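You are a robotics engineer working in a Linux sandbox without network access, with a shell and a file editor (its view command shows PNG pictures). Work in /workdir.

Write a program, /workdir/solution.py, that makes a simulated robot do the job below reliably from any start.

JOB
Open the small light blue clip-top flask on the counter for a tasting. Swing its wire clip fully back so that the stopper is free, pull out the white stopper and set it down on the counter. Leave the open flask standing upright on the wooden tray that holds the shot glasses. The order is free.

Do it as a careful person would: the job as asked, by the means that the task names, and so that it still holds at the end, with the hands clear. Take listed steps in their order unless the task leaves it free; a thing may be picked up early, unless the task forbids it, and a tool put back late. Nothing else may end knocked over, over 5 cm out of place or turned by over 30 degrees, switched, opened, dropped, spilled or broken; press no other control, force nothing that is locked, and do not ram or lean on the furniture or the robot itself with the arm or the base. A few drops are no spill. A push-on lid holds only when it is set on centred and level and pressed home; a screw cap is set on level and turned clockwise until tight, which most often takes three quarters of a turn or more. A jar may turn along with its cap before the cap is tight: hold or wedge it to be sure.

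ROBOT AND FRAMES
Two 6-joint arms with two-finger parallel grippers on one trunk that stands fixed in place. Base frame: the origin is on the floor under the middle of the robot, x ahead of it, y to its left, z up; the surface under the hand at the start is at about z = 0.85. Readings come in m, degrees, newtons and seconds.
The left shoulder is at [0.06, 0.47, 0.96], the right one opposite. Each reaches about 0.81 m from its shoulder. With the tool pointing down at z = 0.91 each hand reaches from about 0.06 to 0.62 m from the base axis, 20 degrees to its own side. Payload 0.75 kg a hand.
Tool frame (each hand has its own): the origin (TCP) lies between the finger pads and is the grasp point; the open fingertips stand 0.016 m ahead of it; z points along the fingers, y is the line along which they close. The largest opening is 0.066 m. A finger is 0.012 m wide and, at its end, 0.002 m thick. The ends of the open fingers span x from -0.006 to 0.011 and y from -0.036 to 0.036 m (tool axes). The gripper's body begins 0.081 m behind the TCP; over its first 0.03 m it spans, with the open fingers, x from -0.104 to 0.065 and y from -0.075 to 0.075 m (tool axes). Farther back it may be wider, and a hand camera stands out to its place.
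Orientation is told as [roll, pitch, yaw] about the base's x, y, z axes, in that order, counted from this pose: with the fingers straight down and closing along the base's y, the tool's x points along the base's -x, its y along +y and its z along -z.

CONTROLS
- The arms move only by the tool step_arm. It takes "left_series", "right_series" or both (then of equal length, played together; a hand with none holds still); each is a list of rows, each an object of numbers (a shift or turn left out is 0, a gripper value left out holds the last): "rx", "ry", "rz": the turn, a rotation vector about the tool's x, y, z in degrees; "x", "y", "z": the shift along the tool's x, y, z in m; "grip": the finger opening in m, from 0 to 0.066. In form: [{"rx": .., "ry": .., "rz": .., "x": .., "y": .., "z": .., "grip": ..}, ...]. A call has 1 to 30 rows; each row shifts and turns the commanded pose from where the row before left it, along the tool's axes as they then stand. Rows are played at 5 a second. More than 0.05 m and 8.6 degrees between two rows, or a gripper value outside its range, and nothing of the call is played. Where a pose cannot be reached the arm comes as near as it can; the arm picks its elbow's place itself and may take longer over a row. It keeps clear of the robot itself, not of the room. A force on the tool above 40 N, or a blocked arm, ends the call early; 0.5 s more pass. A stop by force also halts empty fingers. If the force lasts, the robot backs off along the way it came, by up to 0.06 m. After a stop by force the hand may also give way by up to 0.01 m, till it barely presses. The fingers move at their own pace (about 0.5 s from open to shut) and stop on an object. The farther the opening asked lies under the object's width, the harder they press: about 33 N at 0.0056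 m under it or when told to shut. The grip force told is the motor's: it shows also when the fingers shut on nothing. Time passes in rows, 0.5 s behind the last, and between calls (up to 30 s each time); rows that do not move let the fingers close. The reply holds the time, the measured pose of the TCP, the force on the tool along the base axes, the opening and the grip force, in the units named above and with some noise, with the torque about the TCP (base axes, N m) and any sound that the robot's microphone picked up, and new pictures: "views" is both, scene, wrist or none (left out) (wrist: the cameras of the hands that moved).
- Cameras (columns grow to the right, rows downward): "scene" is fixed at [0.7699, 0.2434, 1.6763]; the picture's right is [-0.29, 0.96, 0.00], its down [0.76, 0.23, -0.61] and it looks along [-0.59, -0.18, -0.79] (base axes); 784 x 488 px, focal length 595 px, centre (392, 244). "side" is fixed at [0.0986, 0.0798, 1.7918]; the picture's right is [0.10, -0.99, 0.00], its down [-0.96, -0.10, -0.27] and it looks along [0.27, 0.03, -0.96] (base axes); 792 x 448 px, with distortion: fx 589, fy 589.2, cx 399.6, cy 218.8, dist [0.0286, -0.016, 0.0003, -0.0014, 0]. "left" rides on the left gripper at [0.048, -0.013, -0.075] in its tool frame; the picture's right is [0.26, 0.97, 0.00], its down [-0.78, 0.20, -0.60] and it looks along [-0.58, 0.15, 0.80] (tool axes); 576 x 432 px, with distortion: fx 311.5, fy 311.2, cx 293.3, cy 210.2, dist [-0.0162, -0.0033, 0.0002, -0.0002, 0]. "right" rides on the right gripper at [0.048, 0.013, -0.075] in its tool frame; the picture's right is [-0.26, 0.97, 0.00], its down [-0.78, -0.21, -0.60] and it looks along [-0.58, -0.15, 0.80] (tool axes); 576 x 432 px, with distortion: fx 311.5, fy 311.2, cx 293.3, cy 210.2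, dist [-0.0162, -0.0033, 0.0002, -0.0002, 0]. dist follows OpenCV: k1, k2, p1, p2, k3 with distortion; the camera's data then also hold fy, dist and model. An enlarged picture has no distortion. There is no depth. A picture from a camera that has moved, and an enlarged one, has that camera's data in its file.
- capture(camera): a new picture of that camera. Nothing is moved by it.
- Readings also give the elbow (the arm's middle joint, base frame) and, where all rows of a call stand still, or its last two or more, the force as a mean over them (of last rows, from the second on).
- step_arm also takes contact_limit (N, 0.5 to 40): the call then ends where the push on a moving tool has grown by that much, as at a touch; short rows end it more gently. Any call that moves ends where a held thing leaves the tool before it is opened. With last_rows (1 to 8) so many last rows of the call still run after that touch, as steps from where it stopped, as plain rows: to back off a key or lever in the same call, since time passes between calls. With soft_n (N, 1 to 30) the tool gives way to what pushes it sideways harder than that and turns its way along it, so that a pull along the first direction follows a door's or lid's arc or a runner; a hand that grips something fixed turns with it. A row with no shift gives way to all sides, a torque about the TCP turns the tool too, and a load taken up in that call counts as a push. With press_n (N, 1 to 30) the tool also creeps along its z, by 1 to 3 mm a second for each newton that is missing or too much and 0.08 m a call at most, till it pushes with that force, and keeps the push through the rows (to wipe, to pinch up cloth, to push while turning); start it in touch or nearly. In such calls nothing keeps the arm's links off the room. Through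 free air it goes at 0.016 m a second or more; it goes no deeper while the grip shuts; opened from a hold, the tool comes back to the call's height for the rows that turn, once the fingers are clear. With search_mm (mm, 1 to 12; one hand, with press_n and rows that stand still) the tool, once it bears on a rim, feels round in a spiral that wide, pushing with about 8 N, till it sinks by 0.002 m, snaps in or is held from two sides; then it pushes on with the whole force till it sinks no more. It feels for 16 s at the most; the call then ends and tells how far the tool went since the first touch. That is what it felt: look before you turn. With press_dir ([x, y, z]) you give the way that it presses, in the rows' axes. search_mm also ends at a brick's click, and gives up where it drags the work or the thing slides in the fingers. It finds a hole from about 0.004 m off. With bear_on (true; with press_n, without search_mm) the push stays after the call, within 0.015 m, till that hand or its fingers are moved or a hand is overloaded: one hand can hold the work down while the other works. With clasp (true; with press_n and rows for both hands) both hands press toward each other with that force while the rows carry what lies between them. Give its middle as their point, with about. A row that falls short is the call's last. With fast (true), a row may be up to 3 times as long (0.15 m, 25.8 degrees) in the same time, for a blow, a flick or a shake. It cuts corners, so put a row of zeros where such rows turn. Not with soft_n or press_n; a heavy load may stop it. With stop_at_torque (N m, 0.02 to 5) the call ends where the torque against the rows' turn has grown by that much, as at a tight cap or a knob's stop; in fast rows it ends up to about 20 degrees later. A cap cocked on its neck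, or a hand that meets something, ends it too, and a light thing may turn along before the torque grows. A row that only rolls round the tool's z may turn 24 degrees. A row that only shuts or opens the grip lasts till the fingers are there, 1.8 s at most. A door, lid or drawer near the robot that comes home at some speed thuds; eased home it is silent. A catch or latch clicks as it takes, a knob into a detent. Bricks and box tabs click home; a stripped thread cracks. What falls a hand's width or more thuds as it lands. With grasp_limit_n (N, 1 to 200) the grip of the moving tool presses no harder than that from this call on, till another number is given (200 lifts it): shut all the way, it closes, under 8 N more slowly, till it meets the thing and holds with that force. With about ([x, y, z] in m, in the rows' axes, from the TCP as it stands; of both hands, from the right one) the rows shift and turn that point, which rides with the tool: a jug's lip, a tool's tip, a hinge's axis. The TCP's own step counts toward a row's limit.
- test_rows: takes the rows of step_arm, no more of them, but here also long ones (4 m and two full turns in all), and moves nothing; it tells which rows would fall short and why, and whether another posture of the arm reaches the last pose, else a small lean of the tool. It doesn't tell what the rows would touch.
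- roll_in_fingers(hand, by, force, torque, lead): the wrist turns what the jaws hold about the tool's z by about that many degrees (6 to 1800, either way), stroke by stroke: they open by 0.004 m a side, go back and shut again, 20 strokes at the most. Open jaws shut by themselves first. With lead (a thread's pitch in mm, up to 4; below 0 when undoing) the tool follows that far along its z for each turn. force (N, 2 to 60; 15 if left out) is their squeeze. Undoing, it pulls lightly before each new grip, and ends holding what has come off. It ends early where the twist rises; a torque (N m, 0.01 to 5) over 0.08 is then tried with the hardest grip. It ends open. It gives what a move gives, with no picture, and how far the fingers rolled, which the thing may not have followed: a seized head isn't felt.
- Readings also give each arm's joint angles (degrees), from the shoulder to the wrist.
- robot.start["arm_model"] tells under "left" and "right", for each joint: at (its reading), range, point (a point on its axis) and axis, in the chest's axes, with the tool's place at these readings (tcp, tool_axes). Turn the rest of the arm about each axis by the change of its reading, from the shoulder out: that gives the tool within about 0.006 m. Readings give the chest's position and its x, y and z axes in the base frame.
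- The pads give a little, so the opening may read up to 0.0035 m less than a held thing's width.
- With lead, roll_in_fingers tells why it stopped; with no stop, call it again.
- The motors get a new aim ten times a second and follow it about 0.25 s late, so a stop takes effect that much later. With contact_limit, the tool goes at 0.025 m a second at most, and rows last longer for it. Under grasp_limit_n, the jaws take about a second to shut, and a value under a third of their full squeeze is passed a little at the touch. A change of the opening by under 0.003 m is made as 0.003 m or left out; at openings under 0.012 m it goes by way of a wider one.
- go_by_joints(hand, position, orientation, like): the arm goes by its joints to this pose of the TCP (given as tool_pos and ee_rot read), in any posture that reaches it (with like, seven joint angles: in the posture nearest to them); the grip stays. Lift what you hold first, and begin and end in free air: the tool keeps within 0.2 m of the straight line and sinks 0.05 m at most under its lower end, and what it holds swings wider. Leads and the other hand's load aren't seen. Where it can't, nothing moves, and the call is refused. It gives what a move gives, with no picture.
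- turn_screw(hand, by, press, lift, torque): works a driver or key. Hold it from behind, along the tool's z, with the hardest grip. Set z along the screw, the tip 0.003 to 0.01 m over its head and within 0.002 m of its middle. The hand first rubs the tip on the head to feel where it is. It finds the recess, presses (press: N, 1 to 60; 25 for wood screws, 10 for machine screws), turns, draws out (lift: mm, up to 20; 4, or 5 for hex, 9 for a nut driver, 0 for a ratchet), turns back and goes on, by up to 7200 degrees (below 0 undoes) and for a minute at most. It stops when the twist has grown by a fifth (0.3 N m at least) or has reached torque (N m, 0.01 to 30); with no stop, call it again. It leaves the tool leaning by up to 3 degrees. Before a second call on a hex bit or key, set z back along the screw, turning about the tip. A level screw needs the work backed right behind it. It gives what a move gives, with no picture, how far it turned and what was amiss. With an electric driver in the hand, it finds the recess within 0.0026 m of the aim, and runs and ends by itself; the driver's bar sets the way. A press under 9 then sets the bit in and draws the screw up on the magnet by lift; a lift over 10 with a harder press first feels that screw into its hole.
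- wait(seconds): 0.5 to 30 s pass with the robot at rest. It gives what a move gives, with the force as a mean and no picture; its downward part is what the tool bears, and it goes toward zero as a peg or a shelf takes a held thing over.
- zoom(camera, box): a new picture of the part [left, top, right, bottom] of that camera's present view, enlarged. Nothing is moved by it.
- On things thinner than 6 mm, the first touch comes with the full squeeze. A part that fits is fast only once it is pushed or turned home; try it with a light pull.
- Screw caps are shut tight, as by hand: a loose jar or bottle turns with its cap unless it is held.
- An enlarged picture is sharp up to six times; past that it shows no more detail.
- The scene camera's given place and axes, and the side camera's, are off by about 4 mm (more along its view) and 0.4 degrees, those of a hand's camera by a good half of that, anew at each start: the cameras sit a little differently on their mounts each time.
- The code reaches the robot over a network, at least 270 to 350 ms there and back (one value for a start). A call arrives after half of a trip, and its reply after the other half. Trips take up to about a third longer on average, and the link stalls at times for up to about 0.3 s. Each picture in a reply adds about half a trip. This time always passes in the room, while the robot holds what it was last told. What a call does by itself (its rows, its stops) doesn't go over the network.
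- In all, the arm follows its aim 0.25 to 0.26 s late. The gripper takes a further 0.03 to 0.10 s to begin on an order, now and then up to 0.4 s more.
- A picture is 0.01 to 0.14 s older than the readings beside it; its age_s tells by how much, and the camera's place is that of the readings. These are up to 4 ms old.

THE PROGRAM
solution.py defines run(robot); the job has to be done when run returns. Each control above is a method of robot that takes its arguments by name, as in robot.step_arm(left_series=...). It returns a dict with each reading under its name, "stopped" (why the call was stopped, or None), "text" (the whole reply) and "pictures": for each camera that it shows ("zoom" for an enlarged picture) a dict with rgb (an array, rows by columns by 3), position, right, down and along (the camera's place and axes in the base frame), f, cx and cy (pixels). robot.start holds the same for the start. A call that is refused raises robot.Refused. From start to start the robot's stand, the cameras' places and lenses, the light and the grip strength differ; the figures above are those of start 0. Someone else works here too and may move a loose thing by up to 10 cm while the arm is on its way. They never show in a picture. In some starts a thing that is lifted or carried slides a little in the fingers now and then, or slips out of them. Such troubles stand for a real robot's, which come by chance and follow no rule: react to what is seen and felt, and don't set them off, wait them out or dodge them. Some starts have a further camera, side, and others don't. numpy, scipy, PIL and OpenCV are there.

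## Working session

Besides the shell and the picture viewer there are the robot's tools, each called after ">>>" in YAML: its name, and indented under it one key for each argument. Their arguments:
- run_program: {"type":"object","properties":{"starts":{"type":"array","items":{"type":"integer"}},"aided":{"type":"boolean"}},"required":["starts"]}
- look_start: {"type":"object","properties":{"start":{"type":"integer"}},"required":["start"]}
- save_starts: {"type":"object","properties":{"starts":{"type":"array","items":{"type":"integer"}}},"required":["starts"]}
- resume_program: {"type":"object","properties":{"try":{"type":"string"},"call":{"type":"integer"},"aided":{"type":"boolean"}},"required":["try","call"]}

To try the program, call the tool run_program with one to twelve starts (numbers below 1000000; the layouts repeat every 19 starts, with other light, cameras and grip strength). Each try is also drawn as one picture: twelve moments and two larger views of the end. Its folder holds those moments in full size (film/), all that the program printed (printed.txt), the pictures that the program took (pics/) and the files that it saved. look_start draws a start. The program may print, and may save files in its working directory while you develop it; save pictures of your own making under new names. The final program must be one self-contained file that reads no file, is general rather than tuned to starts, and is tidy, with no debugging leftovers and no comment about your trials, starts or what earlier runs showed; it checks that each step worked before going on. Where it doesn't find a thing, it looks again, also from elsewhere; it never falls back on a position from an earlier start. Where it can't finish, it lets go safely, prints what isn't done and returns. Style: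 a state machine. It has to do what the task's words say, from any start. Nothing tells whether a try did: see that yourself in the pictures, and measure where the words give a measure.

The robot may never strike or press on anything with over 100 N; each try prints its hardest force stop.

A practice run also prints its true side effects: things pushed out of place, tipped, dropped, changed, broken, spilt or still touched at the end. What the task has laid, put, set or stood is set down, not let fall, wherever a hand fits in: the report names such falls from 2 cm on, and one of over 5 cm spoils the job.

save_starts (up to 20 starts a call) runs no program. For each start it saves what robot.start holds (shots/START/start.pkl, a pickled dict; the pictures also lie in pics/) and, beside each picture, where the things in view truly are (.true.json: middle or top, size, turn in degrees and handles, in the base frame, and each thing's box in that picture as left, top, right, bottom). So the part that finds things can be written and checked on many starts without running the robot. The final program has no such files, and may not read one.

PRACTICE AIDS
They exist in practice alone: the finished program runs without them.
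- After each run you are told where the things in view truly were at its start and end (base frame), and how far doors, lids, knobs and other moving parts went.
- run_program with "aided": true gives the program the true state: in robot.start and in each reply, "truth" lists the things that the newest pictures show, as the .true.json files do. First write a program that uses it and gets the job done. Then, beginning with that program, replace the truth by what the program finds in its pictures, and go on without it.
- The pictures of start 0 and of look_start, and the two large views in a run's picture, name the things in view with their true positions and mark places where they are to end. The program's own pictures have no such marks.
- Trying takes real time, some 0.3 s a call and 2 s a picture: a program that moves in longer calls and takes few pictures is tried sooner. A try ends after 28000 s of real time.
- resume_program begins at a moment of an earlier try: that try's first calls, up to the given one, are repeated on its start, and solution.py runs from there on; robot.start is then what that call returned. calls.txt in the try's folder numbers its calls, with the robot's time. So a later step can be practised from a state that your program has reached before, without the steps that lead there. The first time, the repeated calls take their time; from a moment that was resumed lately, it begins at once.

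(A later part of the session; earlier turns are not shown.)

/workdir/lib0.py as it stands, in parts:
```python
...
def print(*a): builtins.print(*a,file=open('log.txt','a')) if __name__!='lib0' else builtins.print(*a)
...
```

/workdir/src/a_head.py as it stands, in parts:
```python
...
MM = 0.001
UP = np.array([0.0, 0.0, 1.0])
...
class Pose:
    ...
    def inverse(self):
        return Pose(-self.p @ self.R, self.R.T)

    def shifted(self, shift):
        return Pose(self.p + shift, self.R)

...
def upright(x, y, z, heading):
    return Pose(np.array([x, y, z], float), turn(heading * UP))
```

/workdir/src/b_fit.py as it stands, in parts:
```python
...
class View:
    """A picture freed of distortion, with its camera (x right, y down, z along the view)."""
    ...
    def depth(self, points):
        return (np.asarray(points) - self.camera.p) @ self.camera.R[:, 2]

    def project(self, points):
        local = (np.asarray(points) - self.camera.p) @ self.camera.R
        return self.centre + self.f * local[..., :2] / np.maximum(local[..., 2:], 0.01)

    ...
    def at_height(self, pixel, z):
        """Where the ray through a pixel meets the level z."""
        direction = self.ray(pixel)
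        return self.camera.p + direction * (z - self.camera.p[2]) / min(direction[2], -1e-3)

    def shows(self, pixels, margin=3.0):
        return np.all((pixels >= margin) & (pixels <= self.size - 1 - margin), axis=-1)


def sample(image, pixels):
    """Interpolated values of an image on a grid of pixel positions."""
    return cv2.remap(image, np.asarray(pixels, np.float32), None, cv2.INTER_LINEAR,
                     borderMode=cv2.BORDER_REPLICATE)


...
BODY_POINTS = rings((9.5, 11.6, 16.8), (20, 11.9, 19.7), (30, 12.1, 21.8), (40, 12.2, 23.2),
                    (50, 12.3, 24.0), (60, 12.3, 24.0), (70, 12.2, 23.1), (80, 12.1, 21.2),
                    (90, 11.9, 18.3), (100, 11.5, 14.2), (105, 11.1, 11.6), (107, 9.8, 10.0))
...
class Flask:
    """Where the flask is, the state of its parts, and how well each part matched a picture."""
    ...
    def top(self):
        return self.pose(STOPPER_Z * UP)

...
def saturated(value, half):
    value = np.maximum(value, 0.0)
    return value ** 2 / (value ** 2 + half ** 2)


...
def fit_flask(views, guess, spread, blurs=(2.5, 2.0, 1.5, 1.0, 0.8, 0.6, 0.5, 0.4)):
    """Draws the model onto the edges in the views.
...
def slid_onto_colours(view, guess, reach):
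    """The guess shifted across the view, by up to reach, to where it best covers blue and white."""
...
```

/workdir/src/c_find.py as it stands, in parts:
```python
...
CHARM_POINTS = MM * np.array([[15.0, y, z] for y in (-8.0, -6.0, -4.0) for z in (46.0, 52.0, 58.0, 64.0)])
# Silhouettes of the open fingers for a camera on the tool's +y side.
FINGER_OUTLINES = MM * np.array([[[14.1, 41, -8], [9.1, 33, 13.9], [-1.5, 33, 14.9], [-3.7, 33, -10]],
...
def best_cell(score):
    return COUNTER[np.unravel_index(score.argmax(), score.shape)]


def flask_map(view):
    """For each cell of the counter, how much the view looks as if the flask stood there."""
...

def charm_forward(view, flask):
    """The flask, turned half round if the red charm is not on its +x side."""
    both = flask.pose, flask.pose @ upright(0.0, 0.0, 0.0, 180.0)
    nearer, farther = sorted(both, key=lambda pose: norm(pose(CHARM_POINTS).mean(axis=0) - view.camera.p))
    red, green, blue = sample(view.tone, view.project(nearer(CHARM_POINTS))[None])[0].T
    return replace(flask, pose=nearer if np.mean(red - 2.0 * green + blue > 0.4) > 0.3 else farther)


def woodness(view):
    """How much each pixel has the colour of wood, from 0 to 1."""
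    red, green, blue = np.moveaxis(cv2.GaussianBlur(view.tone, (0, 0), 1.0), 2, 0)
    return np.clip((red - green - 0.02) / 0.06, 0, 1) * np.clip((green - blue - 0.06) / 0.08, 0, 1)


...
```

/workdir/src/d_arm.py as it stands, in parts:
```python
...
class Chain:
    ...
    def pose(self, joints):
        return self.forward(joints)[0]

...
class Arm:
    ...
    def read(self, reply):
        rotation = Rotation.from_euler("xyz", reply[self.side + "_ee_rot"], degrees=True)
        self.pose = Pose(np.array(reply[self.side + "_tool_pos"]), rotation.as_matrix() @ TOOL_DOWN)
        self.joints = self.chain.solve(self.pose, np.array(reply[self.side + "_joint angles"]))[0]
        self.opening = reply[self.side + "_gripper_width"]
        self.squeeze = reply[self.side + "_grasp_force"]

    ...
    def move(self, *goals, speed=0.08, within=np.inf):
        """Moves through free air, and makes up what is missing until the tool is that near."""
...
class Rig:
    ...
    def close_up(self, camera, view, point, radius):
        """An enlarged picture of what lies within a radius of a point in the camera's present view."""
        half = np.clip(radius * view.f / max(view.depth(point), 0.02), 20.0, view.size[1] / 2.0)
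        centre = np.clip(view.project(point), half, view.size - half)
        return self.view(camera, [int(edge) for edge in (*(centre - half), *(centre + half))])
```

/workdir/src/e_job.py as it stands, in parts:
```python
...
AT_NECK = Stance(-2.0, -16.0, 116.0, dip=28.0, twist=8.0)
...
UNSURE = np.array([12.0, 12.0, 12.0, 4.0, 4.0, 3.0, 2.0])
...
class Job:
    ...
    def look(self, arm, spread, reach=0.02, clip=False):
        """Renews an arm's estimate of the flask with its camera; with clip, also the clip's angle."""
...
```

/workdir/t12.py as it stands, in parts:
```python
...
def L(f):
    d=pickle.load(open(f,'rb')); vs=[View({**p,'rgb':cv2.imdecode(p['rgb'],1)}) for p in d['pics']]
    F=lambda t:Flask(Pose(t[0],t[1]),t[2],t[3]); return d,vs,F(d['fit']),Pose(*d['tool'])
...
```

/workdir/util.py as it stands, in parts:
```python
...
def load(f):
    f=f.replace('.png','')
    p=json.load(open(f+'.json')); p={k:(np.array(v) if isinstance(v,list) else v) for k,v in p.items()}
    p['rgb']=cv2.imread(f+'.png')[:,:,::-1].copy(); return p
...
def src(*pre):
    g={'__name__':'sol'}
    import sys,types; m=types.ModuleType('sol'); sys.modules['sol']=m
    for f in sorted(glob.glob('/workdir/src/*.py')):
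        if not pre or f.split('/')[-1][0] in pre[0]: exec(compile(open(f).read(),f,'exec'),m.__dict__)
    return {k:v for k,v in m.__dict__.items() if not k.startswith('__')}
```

```bash
cd /workdir && cat src/e_job.py
```

```text
# ---------------------------------------------------------------- the job

@dataclass(frozen=True)
class Stance:
    """A tool's place at the flask, in mm, with y counted toward the arm's own side, and its aim in degrees."""
    x: float
    y: float
    z: float
    dip: float
    twist: float = 0.0

    def at(self, arm, back=0.0, flask=None):
        """The pose for this arm, drawn back on the level by a distance."""
        frame = flask or arm.flask.pose
        side = np.sign(frame.inverse()(arm.chain.shoulder)[1])
        heading = -side * (90.0 + self.twist)
        return frame @ Pose(MM * np.array([self.x, side * self.y, self.z]) - back * level(heading),
                            aim(heading, self.dip))


AT_NECK = Stance(-2.0, -16.0, 116.0, dip=28.0, twist=8.0)
AT_BODY = Stance(1.0, 9.0, 95.0, dip=28.0, twist=8.0)
OVER_CATCH = Stance(24.5, 11.0, 174.0, dip=45.0)
AT_STOPPER = Stance(0.0, 3.0, 159.0, dip=45.0)
OVERLOOK = Stance(0.0, 35.0, 178.0, dip=45.0)
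FINGERTIP = np.array([0.008, 0.0, 0.016])
CATCH_OPENING = 0.058
STOPPER_OPENING = 0.04
CLIP_FREE = 10.0
CLIP_BACK = 81.0
TRAVEL_Z = 1.07
CARRY_LIFT = TRAY_HEIGHT + 0.022
# Uncertainties of an estimate of the flask, in the terms of varied().
UNSURE = np.array([12.0, 12.0, 12.0, 4.0, 4.0, 3.0, 2.0])
JOSTLED = np.array([5.0, 5.0, 4.0, 3.0, 3.0, 5.0, 5.0])
NEAR = np.array([3.0, 3.0, 3.0, 2.0, 2.0, 2.0, 2.0])
STEADY = np.array([3.0, 3.0, 3.0, 0.7, 0.7, 1.0, 2.0])


class State(Enum):
    """The steps of the job; each value names the method that does it and returns the next state."""
    SURVEY = "survey"
    APPROACH = "approach"
    HOLD_NECK = "hold_neck"
    PRESENT = "present"
    RELEASE_CATCH = "release_catch"
    HOLD_BODY = "hold_body"
    SWING_CLIP = "swing_clip"
    PULL_STOPPER = "pull_stopper"
    LAY_STOPPER = "lay_stopper"
    CARRY = "carry"
    INSPECT = "inspect"
    RECOVER = "recover"
    DONE = "done"


class Job:
    MOST_VISITS = 8

    def __init__(self, robot):
        self.failures = (Trouble, robot.Refused)
        self.rig = Rig(robot)
        self.holder, self.opener = self.rig.arms["left"], self.rig.arms["right"]
        self.views, self.tray = [], None
        self.standing = self.held = None
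        self.body_grip = AT_BODY
        self.clip = 0.0
        self.stopper_out = self.stopper_laid = self.on_tray = False

    def run(self):
        state, visits, reason = State.SURVEY, Counter(), "a step had no effect"
        while state is not State.DONE and visits[state] < self.MOST_VISITS:
            visits[state] += 1
            try:
                state = getattr(self, state.value)()
            except self.failures as failure:
                state, reason = State.RECOVER, failure
        if state is not State.DONE:
            self.give_up(reason)

    # ------------------------------------------------------------ states

    def survey(self):
        """Finds the flask and the tray: with the fixed cameras, else with a hand's camera from above."""
        self.views = [self.rig.view(camera) for camera in self.rig.fixed]
        flask = self.spot_flask(dict(zip(self.rig.fixed, self.views)))
        self.tray = self.spot_tray(self.views)
        for arm, y in ((self.opener, -0.25), (self.holder, 0.2), (self.holder, 0.02)):
            if flask and self.tray:
                break
            arm.move(Pose(np.array([0.3, y, 1.15]), TOOL_DOWN))
            self.views += [self.rig.view(camera) for camera in (*self.rig.fixed, arm.side)]
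            flask = flask or self.spot_flask({arm.side: self.views[-1]})
            self.tray = self.tray or self.spot_tray(self.views)
        if not (flask and self.tray):
            raise Trouble(f"the {'tray' if flask else 'flask'} is not to be seen")
        self.holder.flask = self.opener.flask = flask
        return State.APPROACH

    def approach(self):
        """Parks the opener beside the flask and brings the holder up to it."""
        holder = self.holder
        self.opener.move(self.parking())
        self.travel(holder, AT_NECK.at(holder, back=0.1))
        self.look(holder, UNSURE, reach=0.06)
        holder.move(AT_NECK.at(holder, back=0.05))
        self.look(holder, NEAR, clip=True)
        return State.HOLD_NECK if self.clip < CLIP_FREE else State.HOLD_BODY

    def hold_neck(self):
        self.take_flask(AT_NECK)
        return State.PRESENT

    def present(self):
        """Brings the opener over the held flask; first moves the flask if it stands badly for two hands."""
        holder, opener = self.holder, self.opener
        if not self.suits_both(holder.flask.pose):
            self.bring_to_middle()
        opener.flask = holder.flask
        opener.grip(CATCH_OPENING)
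        self.travel(opener, OVERLOOK.at(opener, back=0.06))
        self.look(opener, UNSURE, reach=0.08)
        return State.RELEASE_CATCH if self.clip < CLIP_FREE else State.SWING_CLIP

    def release_catch(self):
        """Sets a fingertip on the stopper behind the clip's bar, and pushes harder until the bar gives way."""
        holder, opener = self.holder, self.opener
        opener.move(OVER_CATCH.at(opener, back=0.03))
        self.look(opener, NEAR)
        self.home_in(opener, OVER_CATCH)
        if not opener.touch_down(0.014):
            raise Trouble("the fingertip missed the stopper")
        forward, gap = opener.flask.pose.R[:, 0], opener.pose.p - holder.pose.p
        holder.stay()
        opener.stay()
        for force in np.arange(6.0, 37.0, 2.5):
            # Along an arm its joints' friction bears most of the load, so less of that part is commanded.
            push, brace = (force * (forward - 0.6 * (forward @ arm.outward) * arm.outward) for arm in (opener, holder))
            self.rig.play({opener: opener.bearing(push - (2.0 + 0.1 * force) * UP),
                           holder: holder.bearing(-brace - 3.0 * UP)})
            if (opener.pose.p - holder.pose.p - gap) @ forward > 0.015:
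                break
        self.rig.relax(holder, opener)
        opener.move(opener.pose.shifted(0.01 * UP - 0.003 * forward), OVERLOOK.at(opener))
        self.look(opener, JOSTLED, reach=0.04, clip=True)
        self.stand_upright()
        return State.HOLD_BODY if self.clip > CLIP_FREE else State.RELEASE_CATCH

    def hold_body(self):
        """Takes the flask under the clip's pivot, which leaves the clip its whole way."""
        holder = self.holder
        presented = holder.holding
        if presented:
            holder.let_go()
            self.look(holder, JOSTLED)
        holder.move(self.body_grip.at(holder, back=0.01))
        self.look(holder, NEAR)
        self.take_flask(self.body_grip)
        if self.stopper_out and self.clip > CLIP_BACK:
            return State.CARRY
        return State.SWING_CLIP if presented else State.PRESENT

    def swing_clip(self):
        """Leads the clip round to its stop with one finger, which moves in as it gets clear of the neck."""
        opener = self.opener
        opener.grip(STOPPER_OPENING)
        opener.move(OVERLOOK.at(opener))
        frame = self.look(opener, JOSTLED, reach=0.04, clip=True).pose
        if self.clip < CLIP_FREE:
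            raise Trouble("the clip is on its catch")
        axes, before = opener.goal.R, self.clip
        finger = axes @ FINGERTIP - 0.5 * STOPPER_OPENING * frame.R[:, 0]
        side = np.sign(frame.inverse()(opener.chain.shoulder)[1])
        angles = np.linspace(min(self.clip, 65.0) - 12.0, CLIP_OPEN + 14.0, 12)
        tips = clip_point(angles, np.interp(angles, (10.0, 40.0), (0.034, 0.03)),
                          side * np.interp(angles, (20.0, 50.0), (1.2, 0.2)))
        path = [Pose(tip - finger, axes) for tip in frame(tips)]
        opener.move(path[0].backed(0.012), within=0.002)
        opener.push(*path, speed=0.02)
        opener.move(opener.pose.shifted(0.012 * UP).backed(0.015), OVERLOOK.at(opener))
        self.look(opener, NEAR, clip=True)
        if self.clip > CLIP_BACK:
            return State.CARRY if self.stopper_out else State.PULL_STOPPER
        if self.clip > before + 5.0:
            return State.SWING_CLIP
        self.body_grip = replace(self.body_grip, z=max(self.body_grip.z - 3.0, AT_BODY.z - 6.0))
        return State.HOLD_BODY

    def pull_stopper(self):
        """Grips the stopper's head and pulls harder, against the holder, until it comes up."""
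        holder, opener = self.holder, self.opener
        opener.move(AT_STOPPER.at(opener).backed(0.015))
        self.look(opener, NEAR)
        self.home_in(opener, AT_STOPPER)
        if not opener.grasp():
            raise Trouble("the fingers missed the stopper")
        axis, gap = opener.flask.pose.R[:, 2], opener.pose.p - holder.pose.p
        holder.stay()
        opener.stay()
        for force in np.arange(8.0, 48.0, 3.0):
            self.rig.play({opener: opener.bearing(force * axis), holder: holder.bearing(-0.7 * force * axis)})
            if (opener.pose.p - holder.pose.p - gap) @ axis > 0.012:
                break
        else:
            raise Trouble("the stopper does not come out")
        self.rig.relax(holder, opener)
        if not opener.holding:
            raise Trouble("the fingers slid off the stopper")
        self.stopper_out = True
        return State.LAY_STOPPER

    def lay_stopper(self):
        """Stands the stopper on a bare place of the counter on the opener's side of the flask."""
        opener, frame = self.opener, self.opener.flask.pose
        foot = self.holder.flask.pose.p
        away = -level(heading_of(opener.pose.R[:, 2]))
        allowed = ((COUNTER - foot) @ away > 0.1) & (beyond_tray(self.tray, COUNTER) > 0.1)
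        shift = (free_spot(self.views, foot + 0.14 * away, allowed) - foot) * [1.0, 1.0, 0.0]
        over = AT_STOPPER.at(opener).shifted(righting(frame.R[:, 2]).T @ shift)
        opener.move(opener.pose.shifted(0.01 * UP), over.shifted(0.02 * UP),
                    over.shifted((0.012 + STOPPER_FOOT - STOPPER_Z) * frame.R[:, 2]))
        if not opener.touch_down(0.04):
            raise Trouble("the stopper met no counter")
        opener.let_go(STOPPER_OPENING)
        self.stopper_laid = True
        opener.move(opener.pose.shifted(0.06 * UP))
        return State.CARRY

    def carry(self):
        """Carries the flask over the tray's wall and stands it on a bare place near the middle."""
        holder = self.holder
        self.travel(self.opener, self.parking())
        toward = level(heading_of(holder.flask.pose.p - self.tray.p))
        spot = free_spot(self.views, self.tray.p + 0.04 * toward, beyond_tray(self.tray, COUNTER) < -0.07, TRAY_FLOOR)
        self.lift_flask()
        for _ in range(3):
            goal = self.carried_to(spot)
            self.move_flask(goal.shifted((CARRY_LIFT - TRAY_FLOOR) * UP))
            tray = self.spot_tray([self.rig.view(camera) for camera in self.rig.fixed]) or self.tray
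            if norm(tray.p - self.tray.p) < 0.025:
                break
            spot, self.tray = spot + tray.p - self.tray.p, tray
        self.set_down(goal)
        self.on_tray = True
        holder.let_go()
        return State.INSPECT

    def inspect(self):
        """Draws the holder back and sees whether the flask has stayed upright with its clip back."""
        holder = self.holder
        holder.move(holder.pose.shifted(-0.04 * level(heading_of(holder.pose.R[:, 2]))), speed=0.04)
        flask = self.look(holder, JOSTLED, clip=True)
        if (self.standing.inverse() @ flask.pose).tilt > 12.0 or self.clip < CLIP_BACK - 3.0:
            raise Trouble("the flask or its clip has not stayed as it was left")
        holder.move(holder.pose.shifted(0.12 * UP).backed(0.03))
        return State.DONE

    def recover(self):
        """Sets down what the hands hold and draws them back, so that all can be looked at afresh."""
        holder, opener = self.holder, self.opener
        self.rig.relax(holder, opener)
        if opener.holding and self.stopper_out:
            return State.LAY_STOPPER
        opener.let_go()
        self.withdraw(opener)
        if holder.holding:
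            self.move_flask(Pose(np.append(self.standing.p[:2], (holder.pose @ self.held).p[2]), self.standing.R))
            holder.touch_down(0.12)
        holder.let_go()
        self.withdraw(holder)
        return State.SURVEY

    def give_up(self, reason):
        try:
            self.recover()
        except self.failures as failure:
            print("The hands could not be drawn back:", failure)
        parts = {"the clip is not swung back": self.clip > CLIP_BACK, "the stopper is not out": self.stopper_out,
                 "the stopper is not set down on the counter": self.stopper_laid,
                 "the flask is not standing on the tray": self.on_tray}
        print(f"Not finished ({reason}):", "; ".join(part for part, done in parts.items() if not done))

    # ------------------------------------------------------------ looking

    def spot_flask(self, views):
        """The standing flask as the best of these cameras shows it, or None."""
        spread = np.array([15.0, 15.0, 0.5, 0.5, 0.5, 20.0, 1.0])
        parts = (BODY, WIRE) if self.stopper_out else (BODY, STOPPER, WIRE)
        found = []
        for camera, view in views.items():
            score = flask_map(view)
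            if score.max() > 0.25:
                foot = best_cell(score)
                close = self.rig.close_up(camera, view, foot + 0.08 * UP, 0.11)
                for heading in range(0, 360, 30):
                    guess = slid_onto_colours(close, Flask(upright(*foot, heading), self.clip, parts), 0.03)
                    shift = close.at_height(close.project(guess.top), COUNTER_Z + STOPPER_Z) - guess.top
                    fit = fit_flask([close], replace(guess, pose=guess.pose.shifted(shift)), spread)
                    found.append(charm_forward(close, fit))
        return max((flask for flask in found if flask.seen), key=lambda flask: sum(flask.match), default=None)

    @staticmethod
    def spot_tray(views):
        tray, score = find_tray(views)
        return tray if score > 0.09 else None

    def look(self, arm, spread, reach=0.02, clip=False):
        """Renews an arm's estimate of the flask with its camera; with clip, also the clip's angle."""
        parts = (BODY,) + (STOPPER,) * (not self.stopper_out) + (WIRE,) * (not clip)
        view = self.rig.view(arm.side)
        flask = rough_fit(view, Flask(arm.flask.pose, self.clip, parts), spread, reach)
        views = [view, self.rig.close_up(arm.side, view, flask.pose([0.006, 0.0, 0.125]), 0.045)]
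        flask = fit_flask(views, flask, spread, (1.5, 1.0, 0.7, 0.5, 0.4))
        if not flask.seen:
            raise Trouble(f"the {arm.side} camera does not find the flask where it was")
        if clip:
            angle, match = clip_angle(views, flask)
            self.clip = angle if match > 0.25 else self.clip
        arm.flask = flask
        return flask

    # ------------------------------------------------------------ moving

    def parking(self):
        pose = OVERLOOK.at(self.opener, back=0.15)
        return pose.shifted((TRAVEL_Z + 0.02 - pose.p[2]) * UP)

    @staticmethod
    def travel(arm, goal):
        """Goes to a pose by a way that lies above all that stands on the counter."""
        arm.move(*(pose.shifted(max(TRAVEL_Z - pose.p[2], 0.0) * UP) for pose in (arm.pose, goal)), goal)

    @staticmethod
    def withdraw(arm):
        if arm.pose.p[2] < TRAVEL_Z - 0.01:
            clear = arm.pose.backed(0.07)
            arm.move(clear, clear.shifted(max(TRAVEL_Z + 0.04 - clear.p[2], 0.0) * UP))

    def home_in(self, arm, stance):
        """Moves and looks in turn until the tool has its place at the flask."""
        for _ in range(4):
            arm.move(Pose(stance.at(arm).p, arm.goal.R), speed=0.05, within=0.0015)
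            self.look(arm, STEADY)
            miss = norm(stance.at(arm).p - arm.pose.p)
            if miss < 0.002:
                break
        if miss > 0.004:
            raise Trouble(f"the {arm.side} hand does not get to its place at the flask")

    def take_flask(self, stance):
        """Closes the holder on the flask and presses the flask lightly on what it stands on."""
        holder = self.holder
        self.home_in(holder, stance)
        self.standing = holder.flask.pose
        self.held = holder.pose.inverse() @ self.standing
        if not (holder.grasp() and holder.touch_down(0.015)):
            raise Trouble("the fingers missed the flask")

    def look_in_hand(self):
        """Sees how the flask now sits in the holder's fingers."""
        holder = self.holder
        if not holder.holding:
            raise Trouble("the flask has left the fingers")
        holder.flask = replace(holder.flask, pose=holder.pose @ self.held)
        flask = self.look(holder, JOSTLED)
        self.held = holder.pose.inverse() @ flask.pose

    def move_flask(self, *poses):
        self.holder.move(*(pose @ self.held.inverse() for pose in poses), speed=0.06)

    def lift_flask(self):
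        self.move_flask(self.standing.shifted(CARRY_LIFT * UP))
        self.look_in_hand()
        self.move_flask(self.standing.shifted(CARRY_LIFT * UP))

    def carried_to(self, spot):
        """The flask's standing pose at a spot, turned with the holder's waist so that the wrist keeps its posture."""
        shoulder = self.holder.chain.shoulder
        swing = turn((heading_of(spot - shoulder) - heading_of(self.standing.p - shoulder)) * UP)
        return Pose(spot + (self.standing.p[2] - COUNTER_Z) * UP, swing @ self.standing.R)

    def set_down(self, goal):
        """Lowers the held flask until it stands."""
        self.move_flask(goal.shifted(0.035 * UP))
        self.look_in_hand()
        self.move_flask(goal.shifted(0.015 * UP))
        if not self.holder.touch_down(0.045):
            raise Trouble("the flask met nothing to stand on")
        self.standing = self.holder.pose @ self.held
        self.holder.flask = replace(self.holder.flask, pose=self.standing)

    def stand_upright(self):
        """Takes out the lean that the flask has got in the holder's fingers, and sets it on its foot."""
        self.look_in_hand()
        pose = self.holder.flask.pose
        axes = self.standing.R @ righting(self.standing.R.T @ pose.R[:, 2]) @ self.standing.R.T @ pose.R
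        self.standing = Pose(pose.p, axes)
        self.move_flask(self.standing.shifted(0.002 * UP))
        self.holder.touch_down(0.015)
        self.holder.flask = replace(self.holder.flask, pose=self.holder.pose @ self.held)

    def suits_both(self, pose):
        """Whether the hands can work on the flask from opposite sides where it stands."""
        farthest = OVER_CATCH.at(self.opener, flask=pose).shifted(0.03 * self.opener.outward + 0.04 * UP)
        return abs(pose.R[0, 0]) > 0.9 and self.opener.reaches(farthest)

    def bring_to_middle(self):
        """Stands the flask on a bare place between the arms, with its hinge pointing from one to the other."""
        wish = 0.5 * (self.holder.chain.shoulder + self.opener.chain.shoulder) + [0.36, -0.05, 0.0]
        spot = free_spot(self.views, wish, beyond_tray(self.tray, COUNTER) > 0.09)
        square = turn(-0.5 * wrap(2.0 * self.standing.heading) * UP)
        goal = Pose(self.carried_to(spot).p, square @ self.standing.R)
        self.opener.flask = replace(self.opener.flask, pose=goal)
        self.opener.move(self.parking())
        self.lift_flask()
        self.on_tray = False
        self.move_flask(goal.shifted(CARRY_LIFT * UP))
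        self.set_down(goal)


def run(robot):
    Job(robot).run()
```

```bash
cd /workdir && cat x_spy.py dbg.py util.py mk.sh mont.py t12.py t15.py; ls
```

```text
import pickle, builtins, traceback
np.set_printoptions(suppress=True,linewidth=200,precision=4)
def log(*a): builtins.print(*a,file=open('log.txt','a'))
I=lambda v,k=1:' '.join('%.0f'%(a*k) for a in v)
J=lambda v,k=1:'['+' '.join('%.1f'%(a*k) for a in v)+']'
class Spy:
    def __init__(s,robot): s.r=robot; s.start=robot.start; s.Refused=robot.Refused; s.n=0; s.last=robot.start; s.views=[]
    def thing(s,name):
        for t in s.last.get('truth',[]):
            if name in t['name']: return t
    def __getattr__(s,name):
        def call(**kw):
            r=getattr(s.r,name)(**kw); s.n+=1; s.last=r
            heard=[l for l in r['text'].split('\n') if 'sound' in l or 'heard' in l]
            if name=='step_arm':
                f,c,st=s.thing('flask'),s.thing('wire clip'),s.thing('stopper')
                log('%d t%.0f'%(s.n,r['t']),*['%s%d [%s] F[%s] w%.1f g%.1f'%(h[0].upper(),len(kw[h+'_series']),I(r[h+'_tool_pos'],1000),I(r[h+'_contact_force']),r[h+'_gripper_width']*1000,r[h+'_grasp_force']) for h in ('left','right') if h+'_series' in kw],
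                    '| f[%s] y%.0f t%s'%(I(f['centre'],1000),f['yaw'],f['tilt']) if f else '', 'c%.1f'%c['now'] if c else '', 's[%s]'%I(st['centre'],1000) if st else '', r['stopped'] or '', *heard)
            elif heard: log(s.n,name,*heard)
            return r
        return call
def _wrap():
    for st in State:
        if st is State.DONE: continue
        def make(name,fn):
            def w(self):
                log('STATE',name,'call',self.rig.robot.n)
                try: return fn(self)
                except self.failures as e: log('TROUBLE',name,e); raise
            return w
        setattr(Job,st.value,make(st.value,getattr(Job,st.value)))
    view=Rig.view
    def v(self,*a,**k):
        r=view(self,*a,**k); self.robot.views=self.robot.views[-1:]+[r]; return r
    Rig.view=v
    look=Job.look
    def l(self,arm,spread,*a,**k):
        g=arm.flask; S=self.rig.robot; c0=self.clip
        try: return look(self,arm,spread,*a,**k)
        finally:
            f=replace(arm.flask,clip=self.clip); cv2.imwrite('look%03d.png'%S.n,draw(S.views[0],f,2,450,'%d %s'%(S.n,arm.side)))
            T=lambda f:(f.pose.p,f.pose.R,f.clip,f.parts)
            enc=lambda v:dict(rgb=cv2.imencode('.png',v.rgb)[1],f=v.f,cx=v.centre[0]+.5,cy=v.centre[1]+.5,position=v.camera.p,right=v.camera.R[:,0],down=v.camera.R[:,1],along=v.camera.R[:,2])
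            pickle.dump(dict(tag='',side=arm.side,tool=(arm.pose.p,arm.pose.R),opening=arm.opening,guess=T(replace(g,clip=c0)),fit=T(f),spread=spread,k=k,out=self.stopper_out,pics=[enc(v) for v in S.views],truth=[S.last.get('truth')]),open('look%03d.pkl'%S.n,'wb'))
            t=f.pose.inverse()@arm.pose
            log('  look',S.n,arm.side[0],'d',J(f.top-g.top,1000),'r',J(turn_of(f.pose.R@g.pose.R.T)),'m',I(f.match,100),'clip %.0f'%self.clip,'tool',J(t.p,1000),'h%.0f'%heading_of(t.R[:,2]))
    Job.look=l
    sf=Job.spot_flask
    def s(self,*a):
        f=sf(self,*a); log('  FLASK',f and (I(f.pose.p,1000),round(f.pose.heading),I(f.match,100))); return f
    Job.spot_flask=s
    G=globals(); ft,fs=find_tray,free_spot
    def t(*a):
        r=ft(*a); log('  TRAY',I(r[0].p,1000),round(r[0].heading),'%.2f'%r[1]); return r
    def p(*a):
        r=fs(*a); log('  SPOT',I(r,1000),'wish',I(a[1],1000)); return r
    G['find_tray'],G['free_spot']=t,p
_wrap()
def run(robot):
    j=Job(Spy(robot)); log('mounts',J(j.holder.mount,1000),J(j.opener.mount,1000)); j.run(); log('END trims',J(j.holder.trim),J(j.opener.trim))
def draw(view,flask,k=1.0,crop=None,text=''):
    im=cv2.resize(view.rgb[:,:,::-1],None,fx=k,fy=k,interpolation=cv2.INTER_CUBIC)
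    allp=[]
    for part,col in zip((BODY,STOPPER,WIRE),((0,0,255),(0,200,0),(255,0,255))):
        if part not in flask.parts: continue
        pts,n=part_line(view,flask,part)
        for u in (view.project(flask.pose(pts))+.5)*k-.5:
            cv2.circle(im,tuple(int(a) for a in np.clip(u,-9999,9999)*16),20,col,-1,cv2.LINE_AA,4); allp.append(u)
    if crop:
        allp=np.clip(allp,0,im.shape[1::-1]); c=(allp.min(0)+allp.max(0))/2; h=max(np.ptp(allp,axis=0).max()*1.25,60)
        im=cv2.resize(cv2.getRectSubPix(im,(int(h),int(h)),tuple(map(float,np.clip(c,0,np.array(im.shape[1::-1])-1)))),(crop,crop),interpolation=cv2.INTER_AREA)
    t=text+' %.2f %.2f %.2f c%.0f'%(*flask.match,flask.clip)
    cv2.putText(im,t,(3,14),0,.45,(0,0,0),3); cv2.putText(im,t,(3,14),0,.45,(0,255,255),1)
    return im
def grid(ims,cols,out):
    ims=list(ims)
    while len(ims)%cols: ims.append(np.zeros_like(ims[0]))
    cv2.imwrite(out,np.vstack([np.hstack(ims[i:i+cols]) for i in range(0,len(ims),cols)]))
import json, cv2, numpy as np
def load(f):
    f=f.replace('.png','')
    p=json.load(open(f+'.json')); p={k:(np.array(v) if isinstance(v,list) else v) for k,v in p.items()}
    p['rgb']=cv2.imread(f+'.png')[:,:,::-1].copy(); return p
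import glob
def src(*pre):
    g={'__name__':'sol'}
    import sys,types; m=types.ModuleType('sol'); sys.modules['sol']=m
    for f in sorted(glob.glob('/workdir/src/*.py')):
        if not pre or f.split('/')[-1][0] in pre[0]: exec(compile(open(f).read(),f,'exec'),m.__dict__)
    return {k:v for k,v in m.__dict__.items() if not k.startswith('__')}
cat src/[a-e]_*.py dbg.py x_spy.py "$@" > solution.py
import sys, cv2, numpy as np, os
def mont(files,out,cols=3,w=600,label=True):
    ims=[]
    for f in files:
        im=cv2.imread(f) if isinstance(f,str) else f
        h=int(round(w*0.75))
        s=min(w/im.shape[1],h/im.shape[0])
        im=cv2.resize(im,None,fx=s,fy=s,interpolation=cv2.INTER_AREA if s<1 else cv2.INTER_CUBIC)
        c=np.zeros((h,w,3),np.uint8); c[:im.shape[0],:im.shape[1]]=im[:h,:w]
        if label and isinstance(f,str):
            t=os.path.basename(f) if label is True else f.replace('runs/','').replace('/pics','')
            cv2.putText(c,t,(5,18),0,0.55,(0,0,0),3); cv2.putText(c,t,(5,18),0,0.55,(0,255,0),1)
        ims.append(c)
    while len(ims)%cols: ims.append(np.zeros_like(ims[0]))
    cv2.imwrite(out,np.vstack([np.hstack(ims[i:i+cols]) for i in range(0,len(ims),cols)]))
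if __name__=='__main__':
    mont(sys.argv[4:],sys.argv[1],int(sys.argv[2]),int(sys.argv[3]),'full')
from util import *; globals().update(src('abd')); exec(open('dbg.py').read())
import pickle
np.set_printoptions(suppress=True,linewidth=200,precision=1)
def L(f):
    d=pickle.load(open(f,'rb')); vs=[View({**p,'rgb':cv2.imdecode(p['rgb'],1)}) for p in d['pics']]
    F=lambda t:Flask(Pose(t[0],t[1]),t[2],t[3]); return d,vs,F(d['fit']),Pose(*d['tool'])
if __name__=='__main__':
    ims=[]
    fs=[sorted(glob.glob('runs/019_start%d/look*.pkl'%s))[-1] for s in (0,7)]
    for r in ('017_start5','016_start3'):
        a=[(f,pickle.load(open(f,'rb'))['tag']) for f in sorted(glob.glob('runs/%s/look*.pkl'%r))]
        fs+=[f for f,t in a if t=='held']
    fs+=['runs/017_start0/look003.pkl','runs/017_start0/look065.pkl','runs/017_start0/look061.pkl']
    for f in fs[:6]:
        d,vs,fl,tool=L(f); v=vs[0]; im=draw(v,fl,1.1,None,f[5:])
        for sy in (-1,1):
            for q in ([.008,.013],[-.0025,.016]):
                P=tool([q[0],sy*d['opening']/2,q[1]]); cv2.circle(im,tuple(int(a) for a in v.project(P)*1.1),2,(0,255,255),-1)
        T=fl.pose.inverse()@tool; print(f,T.p*1000,heading_of(T.R[:,2]),np.degrees(np.arcsin(-T.R[2,2])),d['opening'])
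        ims.append(im[::-1,::-1])
    grid(ims,3,'tmp/m.png')
from util import *; globals().update(src('abcd')); exec(open('dbg.py').read())
import pickle,time,sys
np.set_printoptions(suppress=True,linewidth=200,precision=1)
for s in range(20):
    st=pickle.load(open('shots/%d/start.pkl'%s,'rb')); V={k:View(p) for k,p in st['pictures'].items()}
    tr=json.load(open(glob.glob('shots/%d/pics/*scene.true.json'%s)[0])); tr=tr if isinstance(tr,list) else tr.get('things',tr)
    T={t['name']:np.array(t['centre']) for t in tr}; f=T['bottle stopper']; t=f+[.04,.26,0]
    o=[s]
    for side in ('left','right'):
        tool=Pose(np.array(st[side+'_tool_pos']),Rotation.from_euler('xyz',st[side+'_ee_rot'],degrees=True).as_matrix()@TOOL_DOWN)
        if s<3: o.append(mount_error(V[side],tool)*1000)
    for c in ('scene','side'):
        m=flask_map(V[c]); o+=['%s %.2f %3.0f'%(c,m.max(),norm((best_cell(m)-f)[:2])*1000)]
    for cs in (['scene'],['side'],['left'],['scene','side']):
        t0=time.time(); p,q=find_tray([V[c] for c in cs]); o+=['| %.2f %3.0f %3.0f'%(q,norm((p.p-t)[:2])*1000,p.heading)]
    print(*o,'%.1fs'%(time.time()-t0))
dbg.py
e1.py
e10.py
e11.py
e2.py
e3.py
e4.py
e5.py
e6.py
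e7.py
e8.py
e9.py
lib0.py
mk.sh
mont.py
old
pics
runs
shots
solution.py
src
start0
t1.py
t10.py
t11.py
t12.py
t13.py
t14.py
t15.py
t16.py
t17.py
t2.py
t3.py
t4.py
t5.py
t6.py
t7.py
t8.py
t9.py
tmp
util.py
x_log.py
x_look.py
x_spy.py
x_tail.py
```

```bash
cd /workdir && ls runs/021_start1/pics | head -30; cut -c1-150 runs/021_start1/log.txt | grep -vE "^[0-9]+ t" | head -40; cat t16.py; python3 mont.py tmp/m.png 3 520 $(ls runs/021_start1/pics/*.png | sed -n '5,10p')
```

```text
000_left.json
000_left.png
000_right.json
000_right.png
000_scene.json
000_scene.png
000_side.json
000_side.png
001_scene.json
001_scene.png
002_side.json
002_side.png
003_zoom.json
003_zoom.png
004_zoom.json
004_zoom.png
010_left.json
010_left.png
011_zoom.json
011_zoom.png
013_left.json
013_left.png
014_zoom.json
014_zoom.png
017_left.json
017_left.png
018_zoom.json
018_zoom.png
021_left.json
021_left.png
mounts [4.0 -2.1 -4.7] [2.6 -0.7 -1.0]
STATE survey call 0
  FLASK ('490 -14 850', -1, '28 63 40')
  TRAY 530 252 850 0 0.34
STATE approach call 4
  look 9 l d [-2.9 7.4 1.0] r [1.0 -0.6 -2.3] m 70 40 39 clip 0 tool [11.6 74.6 109.8] h-96
  look 12 l d [1.0 -1.2 -0.2] r [-0.5 -0.2 -0.1] m 74 40 38 clip -1 tool [4.5 34.1 115.5] h-98
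STATE hold_neck call 12
  look 15 l d [0.9 -0.6 -0.4] r [-0.1 -0.2 0.7] m 81 27 40 clip -1 tool [-3.4 -14.5 116.4] h-99
  look 18 l d [0.1 -0.2 -0.1] r [-0.2 -0.2 0.4] m 83 23 42 clip -1 tool [-2.6 -16.2 115.4] h-99
STATE present call 22
  SPOT 420 -50 850 wish 420 -50 960
  look 26 l d [-1.4 1.6 -2.1] r [-0.8 -0.6 1.8] m 85 5 42 clip -1 tool [-1.9 -17.2 117.3] h-102
  look 31 l d [0.5 0.8 -0.3] r [-1.0 0.3 0.1] m 81 10 48 clip -1 tool [-2.3 -17.6 117.3] h-102
  look 43 r d [-2.4 2.9 -12.7] r [-0.0 1.0 -1.1] m 50 58 45 clip -1 tool [4.3 -97.4 190.6] h90
STATE release_catch call 43
  look 46 r d [-1.4 -0.5 4.4] r [-0.2 0.0 -0.0] m 40 53 50 clip -1 tool [23.6 -40.9 168.6] h90
  look 49 r d [-1.1 1.9 1.1] r [0.1 -0.1 0.1] m 7 55 49 clip -1 tool [26.5 -13.5 172.5] h90
  look 52 r d [-0.1 1.1 -0.3] r [0.2 -0.1 0.1] m 3 54 49 clip -1 tool [24.5 -11.0 173.4] h90
  look 73 r d [-0.7 -2.2 -0.2] r [-0.1 4.3 -0.2] m 22 59 25 clip 1 tool [-1.3 -32.6 177.5] h86
  look 75 l d [-0.3 -0.8 -0.2] r [-0.0 1.2 -1.8] m 80 10 46 clip 1 tool [-0.9 -16.9 117.5] h-99
STATE release_catch call 78
  look 81 r d [-7.8 -0.0 -2.1] r [-0.1 -1.7 1.4] m 27 45 51 clip 1 tool [32.1 -41.9 176.0] h91
  look 84 r d [-0.9 0.8 1.7] r [0.2 -0.2 -0.1] m 7 55 49 clip 1 tool [24.9 -12.9 172.4] h91
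  look 87 r d [0.2 -0.7 0.5] r [0.1 -0.2 0.0] m 6 51 44 clip 1 tool [24.7 -9.1 173.4] h91
  look 90 r d [0.1 -0.1 0.0] r [0.0 -0.1 -0.1] m 9 53 46 clip 1 tool [24.8 -10.1 173.5] h91
  look 111 r d [-3.4 0.4 -1.6] r [0.8 2.2 -0.5] m 19 63 40 clip 1 tool [3.2 -36.0 182.2] h88
  look 113 l d [2.6 -0.3 0.1] r [1.3 2.6 1.5] m 82 9 45 clip 1 tool [-2.8 -17.1 117.5] h-99
STATE release_catch call 116
  look 119 r d [-13.8 2.6 -0.6] r [0.2 -3.2 0.8] m 35 38 28 clip 1 tool [39.8 -44.1 173.0] h92
  look 124 r d [-1.2 2.1 1.1] r [0.2 -0.3 0.3] m 6 55 51 clip 1 tool [25.1 -13.8 172.0] h92
  look 129 r d [-0.3 1.3 -0.3] r [0.3 -0.4 0.2] m 10 51 51 clip 1 tool [24.4 -11.6 172.7] h93
  look 150 r d [-5.5 -1.1 -1.0] r [2.1 1.1 0.3] m 18 59 42 clip 1 tool [5.3 -32.5 180.7] h89
  look 152 l d [-0.2 0.3 -0.1] r [0.3 -0.3 -0.2] m 82 12 46 clip 1 tool [-2.6 -17.6 117.7] h-99
STATE release_catch call 155
  look 158 r d [-7.3 -0.8 0.0] r [-1.6 -1.4 -0.5] m 27 44 50 clip 1 tool [33.0 -41.1 173.7] h91
  look 161 r d [-0.7 1.3 1.1] r [0.3 -0.3 0.0] m 16 53 52 clip 1 tool [25.0 -12.5 172.0] h92
  look 165 r d [0.0 -0.0 0.2] r [0.3 -0.2 0.0] m 14 54 51 clip 1 tool [24.5 -10.8 172.6] h92
  look 186 r d [-5.3 -0.9 -0.9] r [1.8 0.2 0.4] m 19 61 41 clip 1 tool [4.5 -33.1 180.3] h90
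  look 188 l d [-0.1 -0.7 0.1] r [0.8 -0.4 -0.1] m 81 11 45 clip 1 tool [-2.7 -17.3 117.8] h-99
from util import *; globals().update(src('abcd')); exec(open('dbg.py').read())
import pickle,time,sys,sol
np.set_printoptions(suppress=True,linewidth=200,precision=1)
S=[]
for s in range(20):
    st=pickle.load(open('shots/%d/start.pkl'%s,'rb')); V={k:View(p) for k,p in st['pictures'].items()}
    tr=json.load(open(glob.glob('shots/%d/pics/*scene.true.json'%s)[0])); tr=tr if isinstance(tr,list) else tr.get('things',tr)
    T={t['name']:np.array(t['centre']) for t in tr}; f=T['bottle stopper']; t=f+[.04,.26,0]; S.append((V,f,t))
    for side in ('left','right'):
        tool=Pose(np.array(st[side+'_tool_pos']),Rotation.from_euler('xyz',st[side+'_ee_rot'],degrees=True).as_matrix()@TOOL_DOWN)
        if s in (0,1,11) and __name__=='__main__': print(mount_error(V[side],tool)*1000)
if __name__=='__main__':
  em=edge_map
  for hs in ((.024,),(.034,),(.042,),(.01,.042),(.006,.024,.042),(.02,.035,.05)):
    sol.edge_map=lambda v,h:sum(em(v,k) for k in hs)/len(hs)
    r=[(find_tray([V['scene']]),t) for V,f,t in S]
    print(hs,[int(norm((p.p-t)[:2])*1000) for (p,q),t in r],'min q %.2f'%min(q for (p,q),t in r))
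```

View /workdir/tmp/m.png

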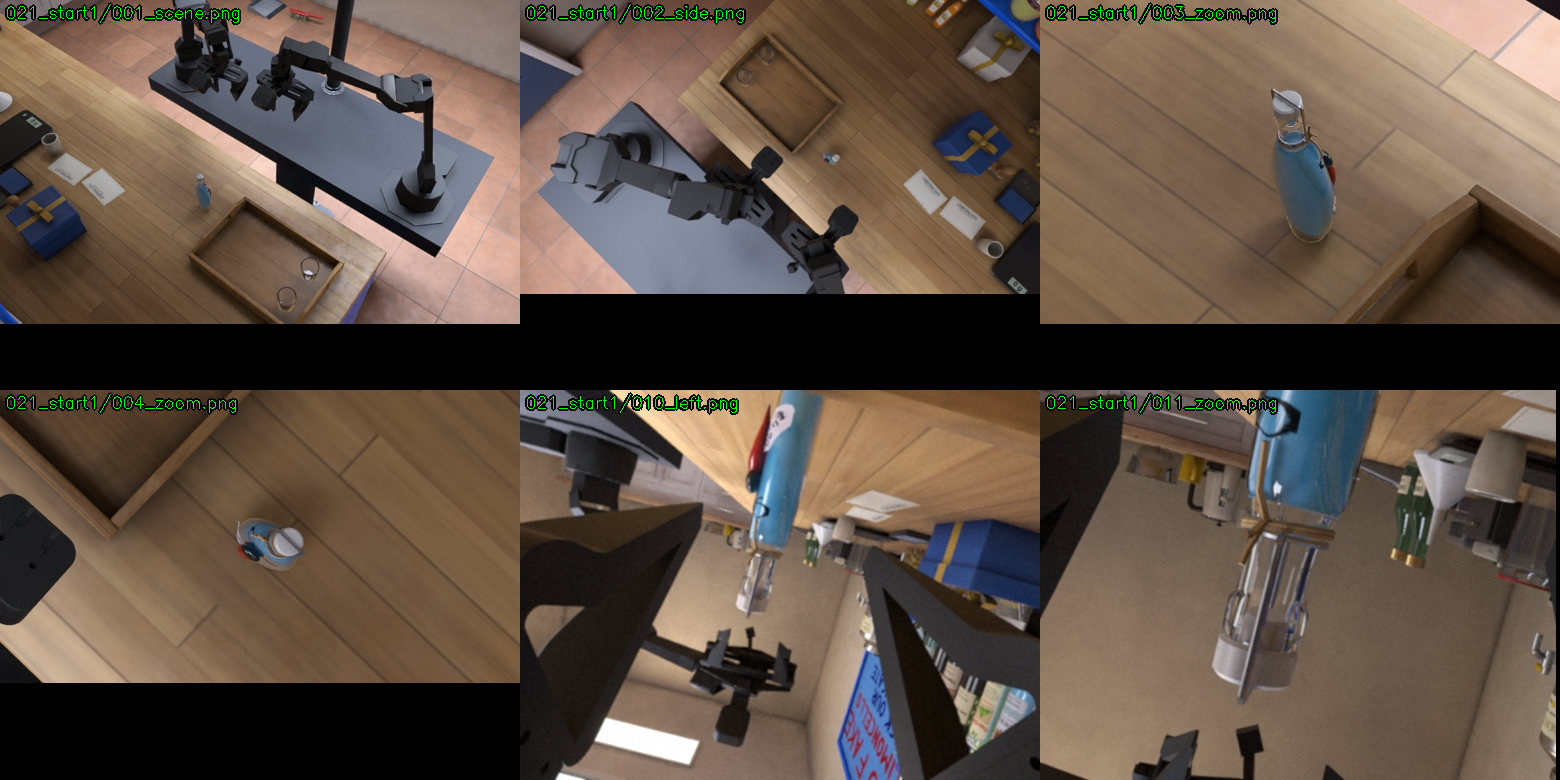

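```bash
cd /workdir && python3 - <<'EOF'
import re
p='src/c_find.py'; s=open(p).read()
a=s.index('def charm_forward'); b=s.index('def woodness')
s=s[:a]+'''def charm_way(view, pose):
    """A vector toward the flask's side with the red charm; the longer, the more clearly the view tells it."""
    red, green, blue = np.moveaxis(cv2.GaussianBlur(view.tone, (0, 0), 1.0), 2, 0)
    slack = int(2.0 * MM * view.f / view.depth(pose.p)) + 1
    redness = cv2.dilate(saturated(red - 2.0 * green + blue - 0.15, 0.12), np.ones((2 * slack + 1,) * 2, np.uint8))
    body = cv2.convexHull(view.project(pose(BODY_POINTS)).astype(np.float32))
    way = np.zeros(3)
    for frame in (pose, pose @ HALF_ROUND):
        pixels = view.project(frame(CHARM_POINTS))
        covered = np.array([cv2.pointPolygonTest(body, tuple(pixel), False) > 0 for pixel in pixels])
        shown = view.shows(pixels) & ~(covered & (frame.inverse()(view.camera.p)[0] < 0.0))
        way += frame.R[:, 0] * np.mean(shown * (sample(redness, pixels[None])[0] - 0.3))
    return way


def facing(flask, way):
    """The flask, turned half round if its +x does not point this way."""
    return flask if flask.pose.R[:, 0] @ way >= 0.0 else replace(flask, pose=flask.pose @ HALF_ROUND)


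'''+s[b:]
s=s.replace("# Silhouettes of the open","HALF_ROUND = upright(0.0, 0.0, 0.0, 180.0)\n# Silhouettes of the open")
open(p,'w').write(s)
p='src/e_job.py'; s=open(p).read()
a=s.index('        found = []\n        for camera, view in views.items()'); b=s.index('    @staticmethod\n    def spot_tray')
s=s[:a]+'''        found, way = [], np.zeros(3)
        for camera, view in views.items():
            score = flask_map(view)
            if score.max() > 0.25:
                close = self.rig.close_up(camera, view, best_cell(score) + 0.08 * UP, 0.11)
                flask = standing_fit(close, Flask(upright(*best_cell(score), 0.0), self.clip, parts))
                if flask.seen:
                    found.append(flask)
                    way += charm_way(close, flask.pose)
        return facing(max(found, key=lambda flask: sum(flask.match)), way) if found else None

'''+s[b:]
s=s.replace("        spread = np.array([15.0, 15.0, 0.5, 0.5, 0.5, 20.0, 1.0])\n","")
open(p,'w').write(s)
p='src/c_find.py'; s=open(p).read()
s=s.replace('def charm_way','''def standing_fit(view, guess):
    """The best fit of a flask that stands near the guess, with any heading."""
    spread = np.array([15.0, 15.0, 0.5, 0.5, 0.5, 20.0, 1.0])
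    fits = []
    for heading in range(0, 360, 30):
        start = slid_onto_colours(view, replace(guess, pose=upright(*guess.pose.p, heading)), 0.03)
        shift = view.at_height(view.project(start.top), guess.top[2]) - start.top
        fits.append(fit_flask([view], replace(start, pose=start.pose.shifted(shift)), spread))
    return max(fits, key=lambda flask: sum(flask.match[part] for part in flask.parts))


def charm_way''')
open(p,'w').write(s)
EOF
cat > t18.py <<'EOF'
from util import *; globals().update(src()); exec(open('dbg.py').read())
import pickle,time,sys
np.set_printoptions(suppress=True,linewidth=200,precision=2)
ims=[]
for f in ('003','004'):
    v=View(load('runs/021_start1/pics/%s_zoom.png'%f)); t0=time.time()
    fl=standing_fit(v,Flask(upright(.49,-.01,.85,0))); print(fl.pose.p,fl.pose.heading,fl.match,charm_way(v,fl.pose),time.time()-t0)
from t12 import L
for f in ['runs/021_start1/look009.pkl','runs/021_start1/look012.pkl','runs/021_start1/look015.pkl','runs/021_start1/look043.pkl']+[sorted(glob.glob(d+'/look*.pkl'))[k] for d in sorted(glob.glob('runs/01[6-9]*')) for k in (0,1)]:
    d,vs,fl,tool=L(f); print(f,d['side'],'%.0f'%fl.pose.heading,charm_way(vs[0],fl.pose))
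EOF
python3 t18.py
```

```text
[0.48 0.   0.85] -179.91959779644873 (0.38298453891119794, 0.4489123286952825, 0.3124444936268908) [-0.33 -0.    0.  ] 1.2555615901947021
[ 0.49 -0.01  0.85] 178.67565880428413 (0.28372486587261975, 0.6264625385903569, 0.3962294079606923) [-0.05  0.    0.  ] 1.0843572616577148
runs/021_start1/look009.pkl left -4 [-1.   0.1 -0. ]
runs/021_start1/look012.pkl left -4 [-0.8  0.1 -0. ]
runs/021_start1/look015.pkl left -3 [-0.1  0.  -0. ]
runs/021_start1/look043.pkl right -1 [-0.9  0.  -0. ]
runs/016_start3/look003.pkl left -180 [-0.7 -0.  -0. ]
runs/016_start3/look006.pkl left -179 [-0.3 -0.  -0. ]
runs/017_start0/look003.pkl left 179 [-0.6  0.  -0. ]
runs/017_start0/look006.pkl left -179 [-0.3 -0.  -0. ]
runs/017_start1/look003.pkl left 178 [-0.7  0.  -0. ]
runs/017_start1/look006.pkl left 178 [-0.2  0.  -0. ]
runs/017_start2/look003.pkl left 179 [-0.7  0.  -0. ]
runs/017_start2/look006.pkl left 179 [-0.2  0.  -0. ]
runs/017_start4/look003.pkl left 180 [-0.7  0.   0. ]
runs/017_start4/look006.pkl left 179 [-0.2  0.   0. ]
runs/017_start5/look003.pkl left 180 [-0.9  0.  -0. ]
runs/017_start5/look006.pkl left 180 [-0.3  0.  -0. ]
runs/017_start6/look003.pkl left -180 [-0.7 -0.   0. ]
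runs/017_start6/look006.pkl left 180 [-0.2  0.   0. ]
runs/017_start7/look003.pkl left -180 [-0.7 -0.   0. ]
runs/017_start7/look006.pkl left 179 [-0.3  0.   0. ]
runs/017_start8/look003.pkl left 179 [-0.7  0.   0. ]
runs/017_start8/look006.pkl left 179 [-0.2  0.   0. ]
runs/018_start0/look003.pkl left 180 [-0.6  0.  -0. ]
runs/018_start0/look006.pkl left 180 [-0.3  0.  -0. ]
runs/018_start2/look003.pkl left 179 [-0.7  0.  -0. ]
runs/018_start2/look006.pkl left 179 [-0.2  0.  -0. ]
runs/018_start4/look003.pkl left 180 [-0.7  0.   0. ]
runs/018_start4/look006.pkl left 179 [-0.2  0.   0. ]
runs/018_start7/look003.pkl left 180 [-0.7  0.   0. ]
runs/018_start7/look006.pkl left 180 [-0.2  0.   0. ]
runs/019_start0/look003.pkl left 179 [-0.6  0.  -0. ]
runs/019_start0/look006.pkl left -179 [-0.3 -0.  -0. ]
runs/019_start2/look003.pkl left 179 [-0.7  0.  -0. ]
runs/019_start2/look006.pkl left 179 [-0.2  0.  -0. ]
runs/019_start7/look003.pkl left -180 [-0.7 -0.   0. ]
runs/019_start7/look006.pkl left 180 [-0.3  0.   0. ]
```

```bash
cd /workdir && python3 - <<'EOF'
p='src/e_job.py'; s=open(p).read()
s=s.replace('''        self.look(holder, UNSURE, reach=0.06)
        holder.move(AT_NECK''','''        flask = self.look(holder, UNSURE, reach=0.06)
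        holder.flask = facing(flask, charm_way(self.rig.view(holder.side), flask.pose) + 0.2 * flask.pose.R[:, 0])
        holder.move(AT_NECK''')
open(p,'w').write(s)
EOF
sh mk.sh
```

```text
(no output)
```

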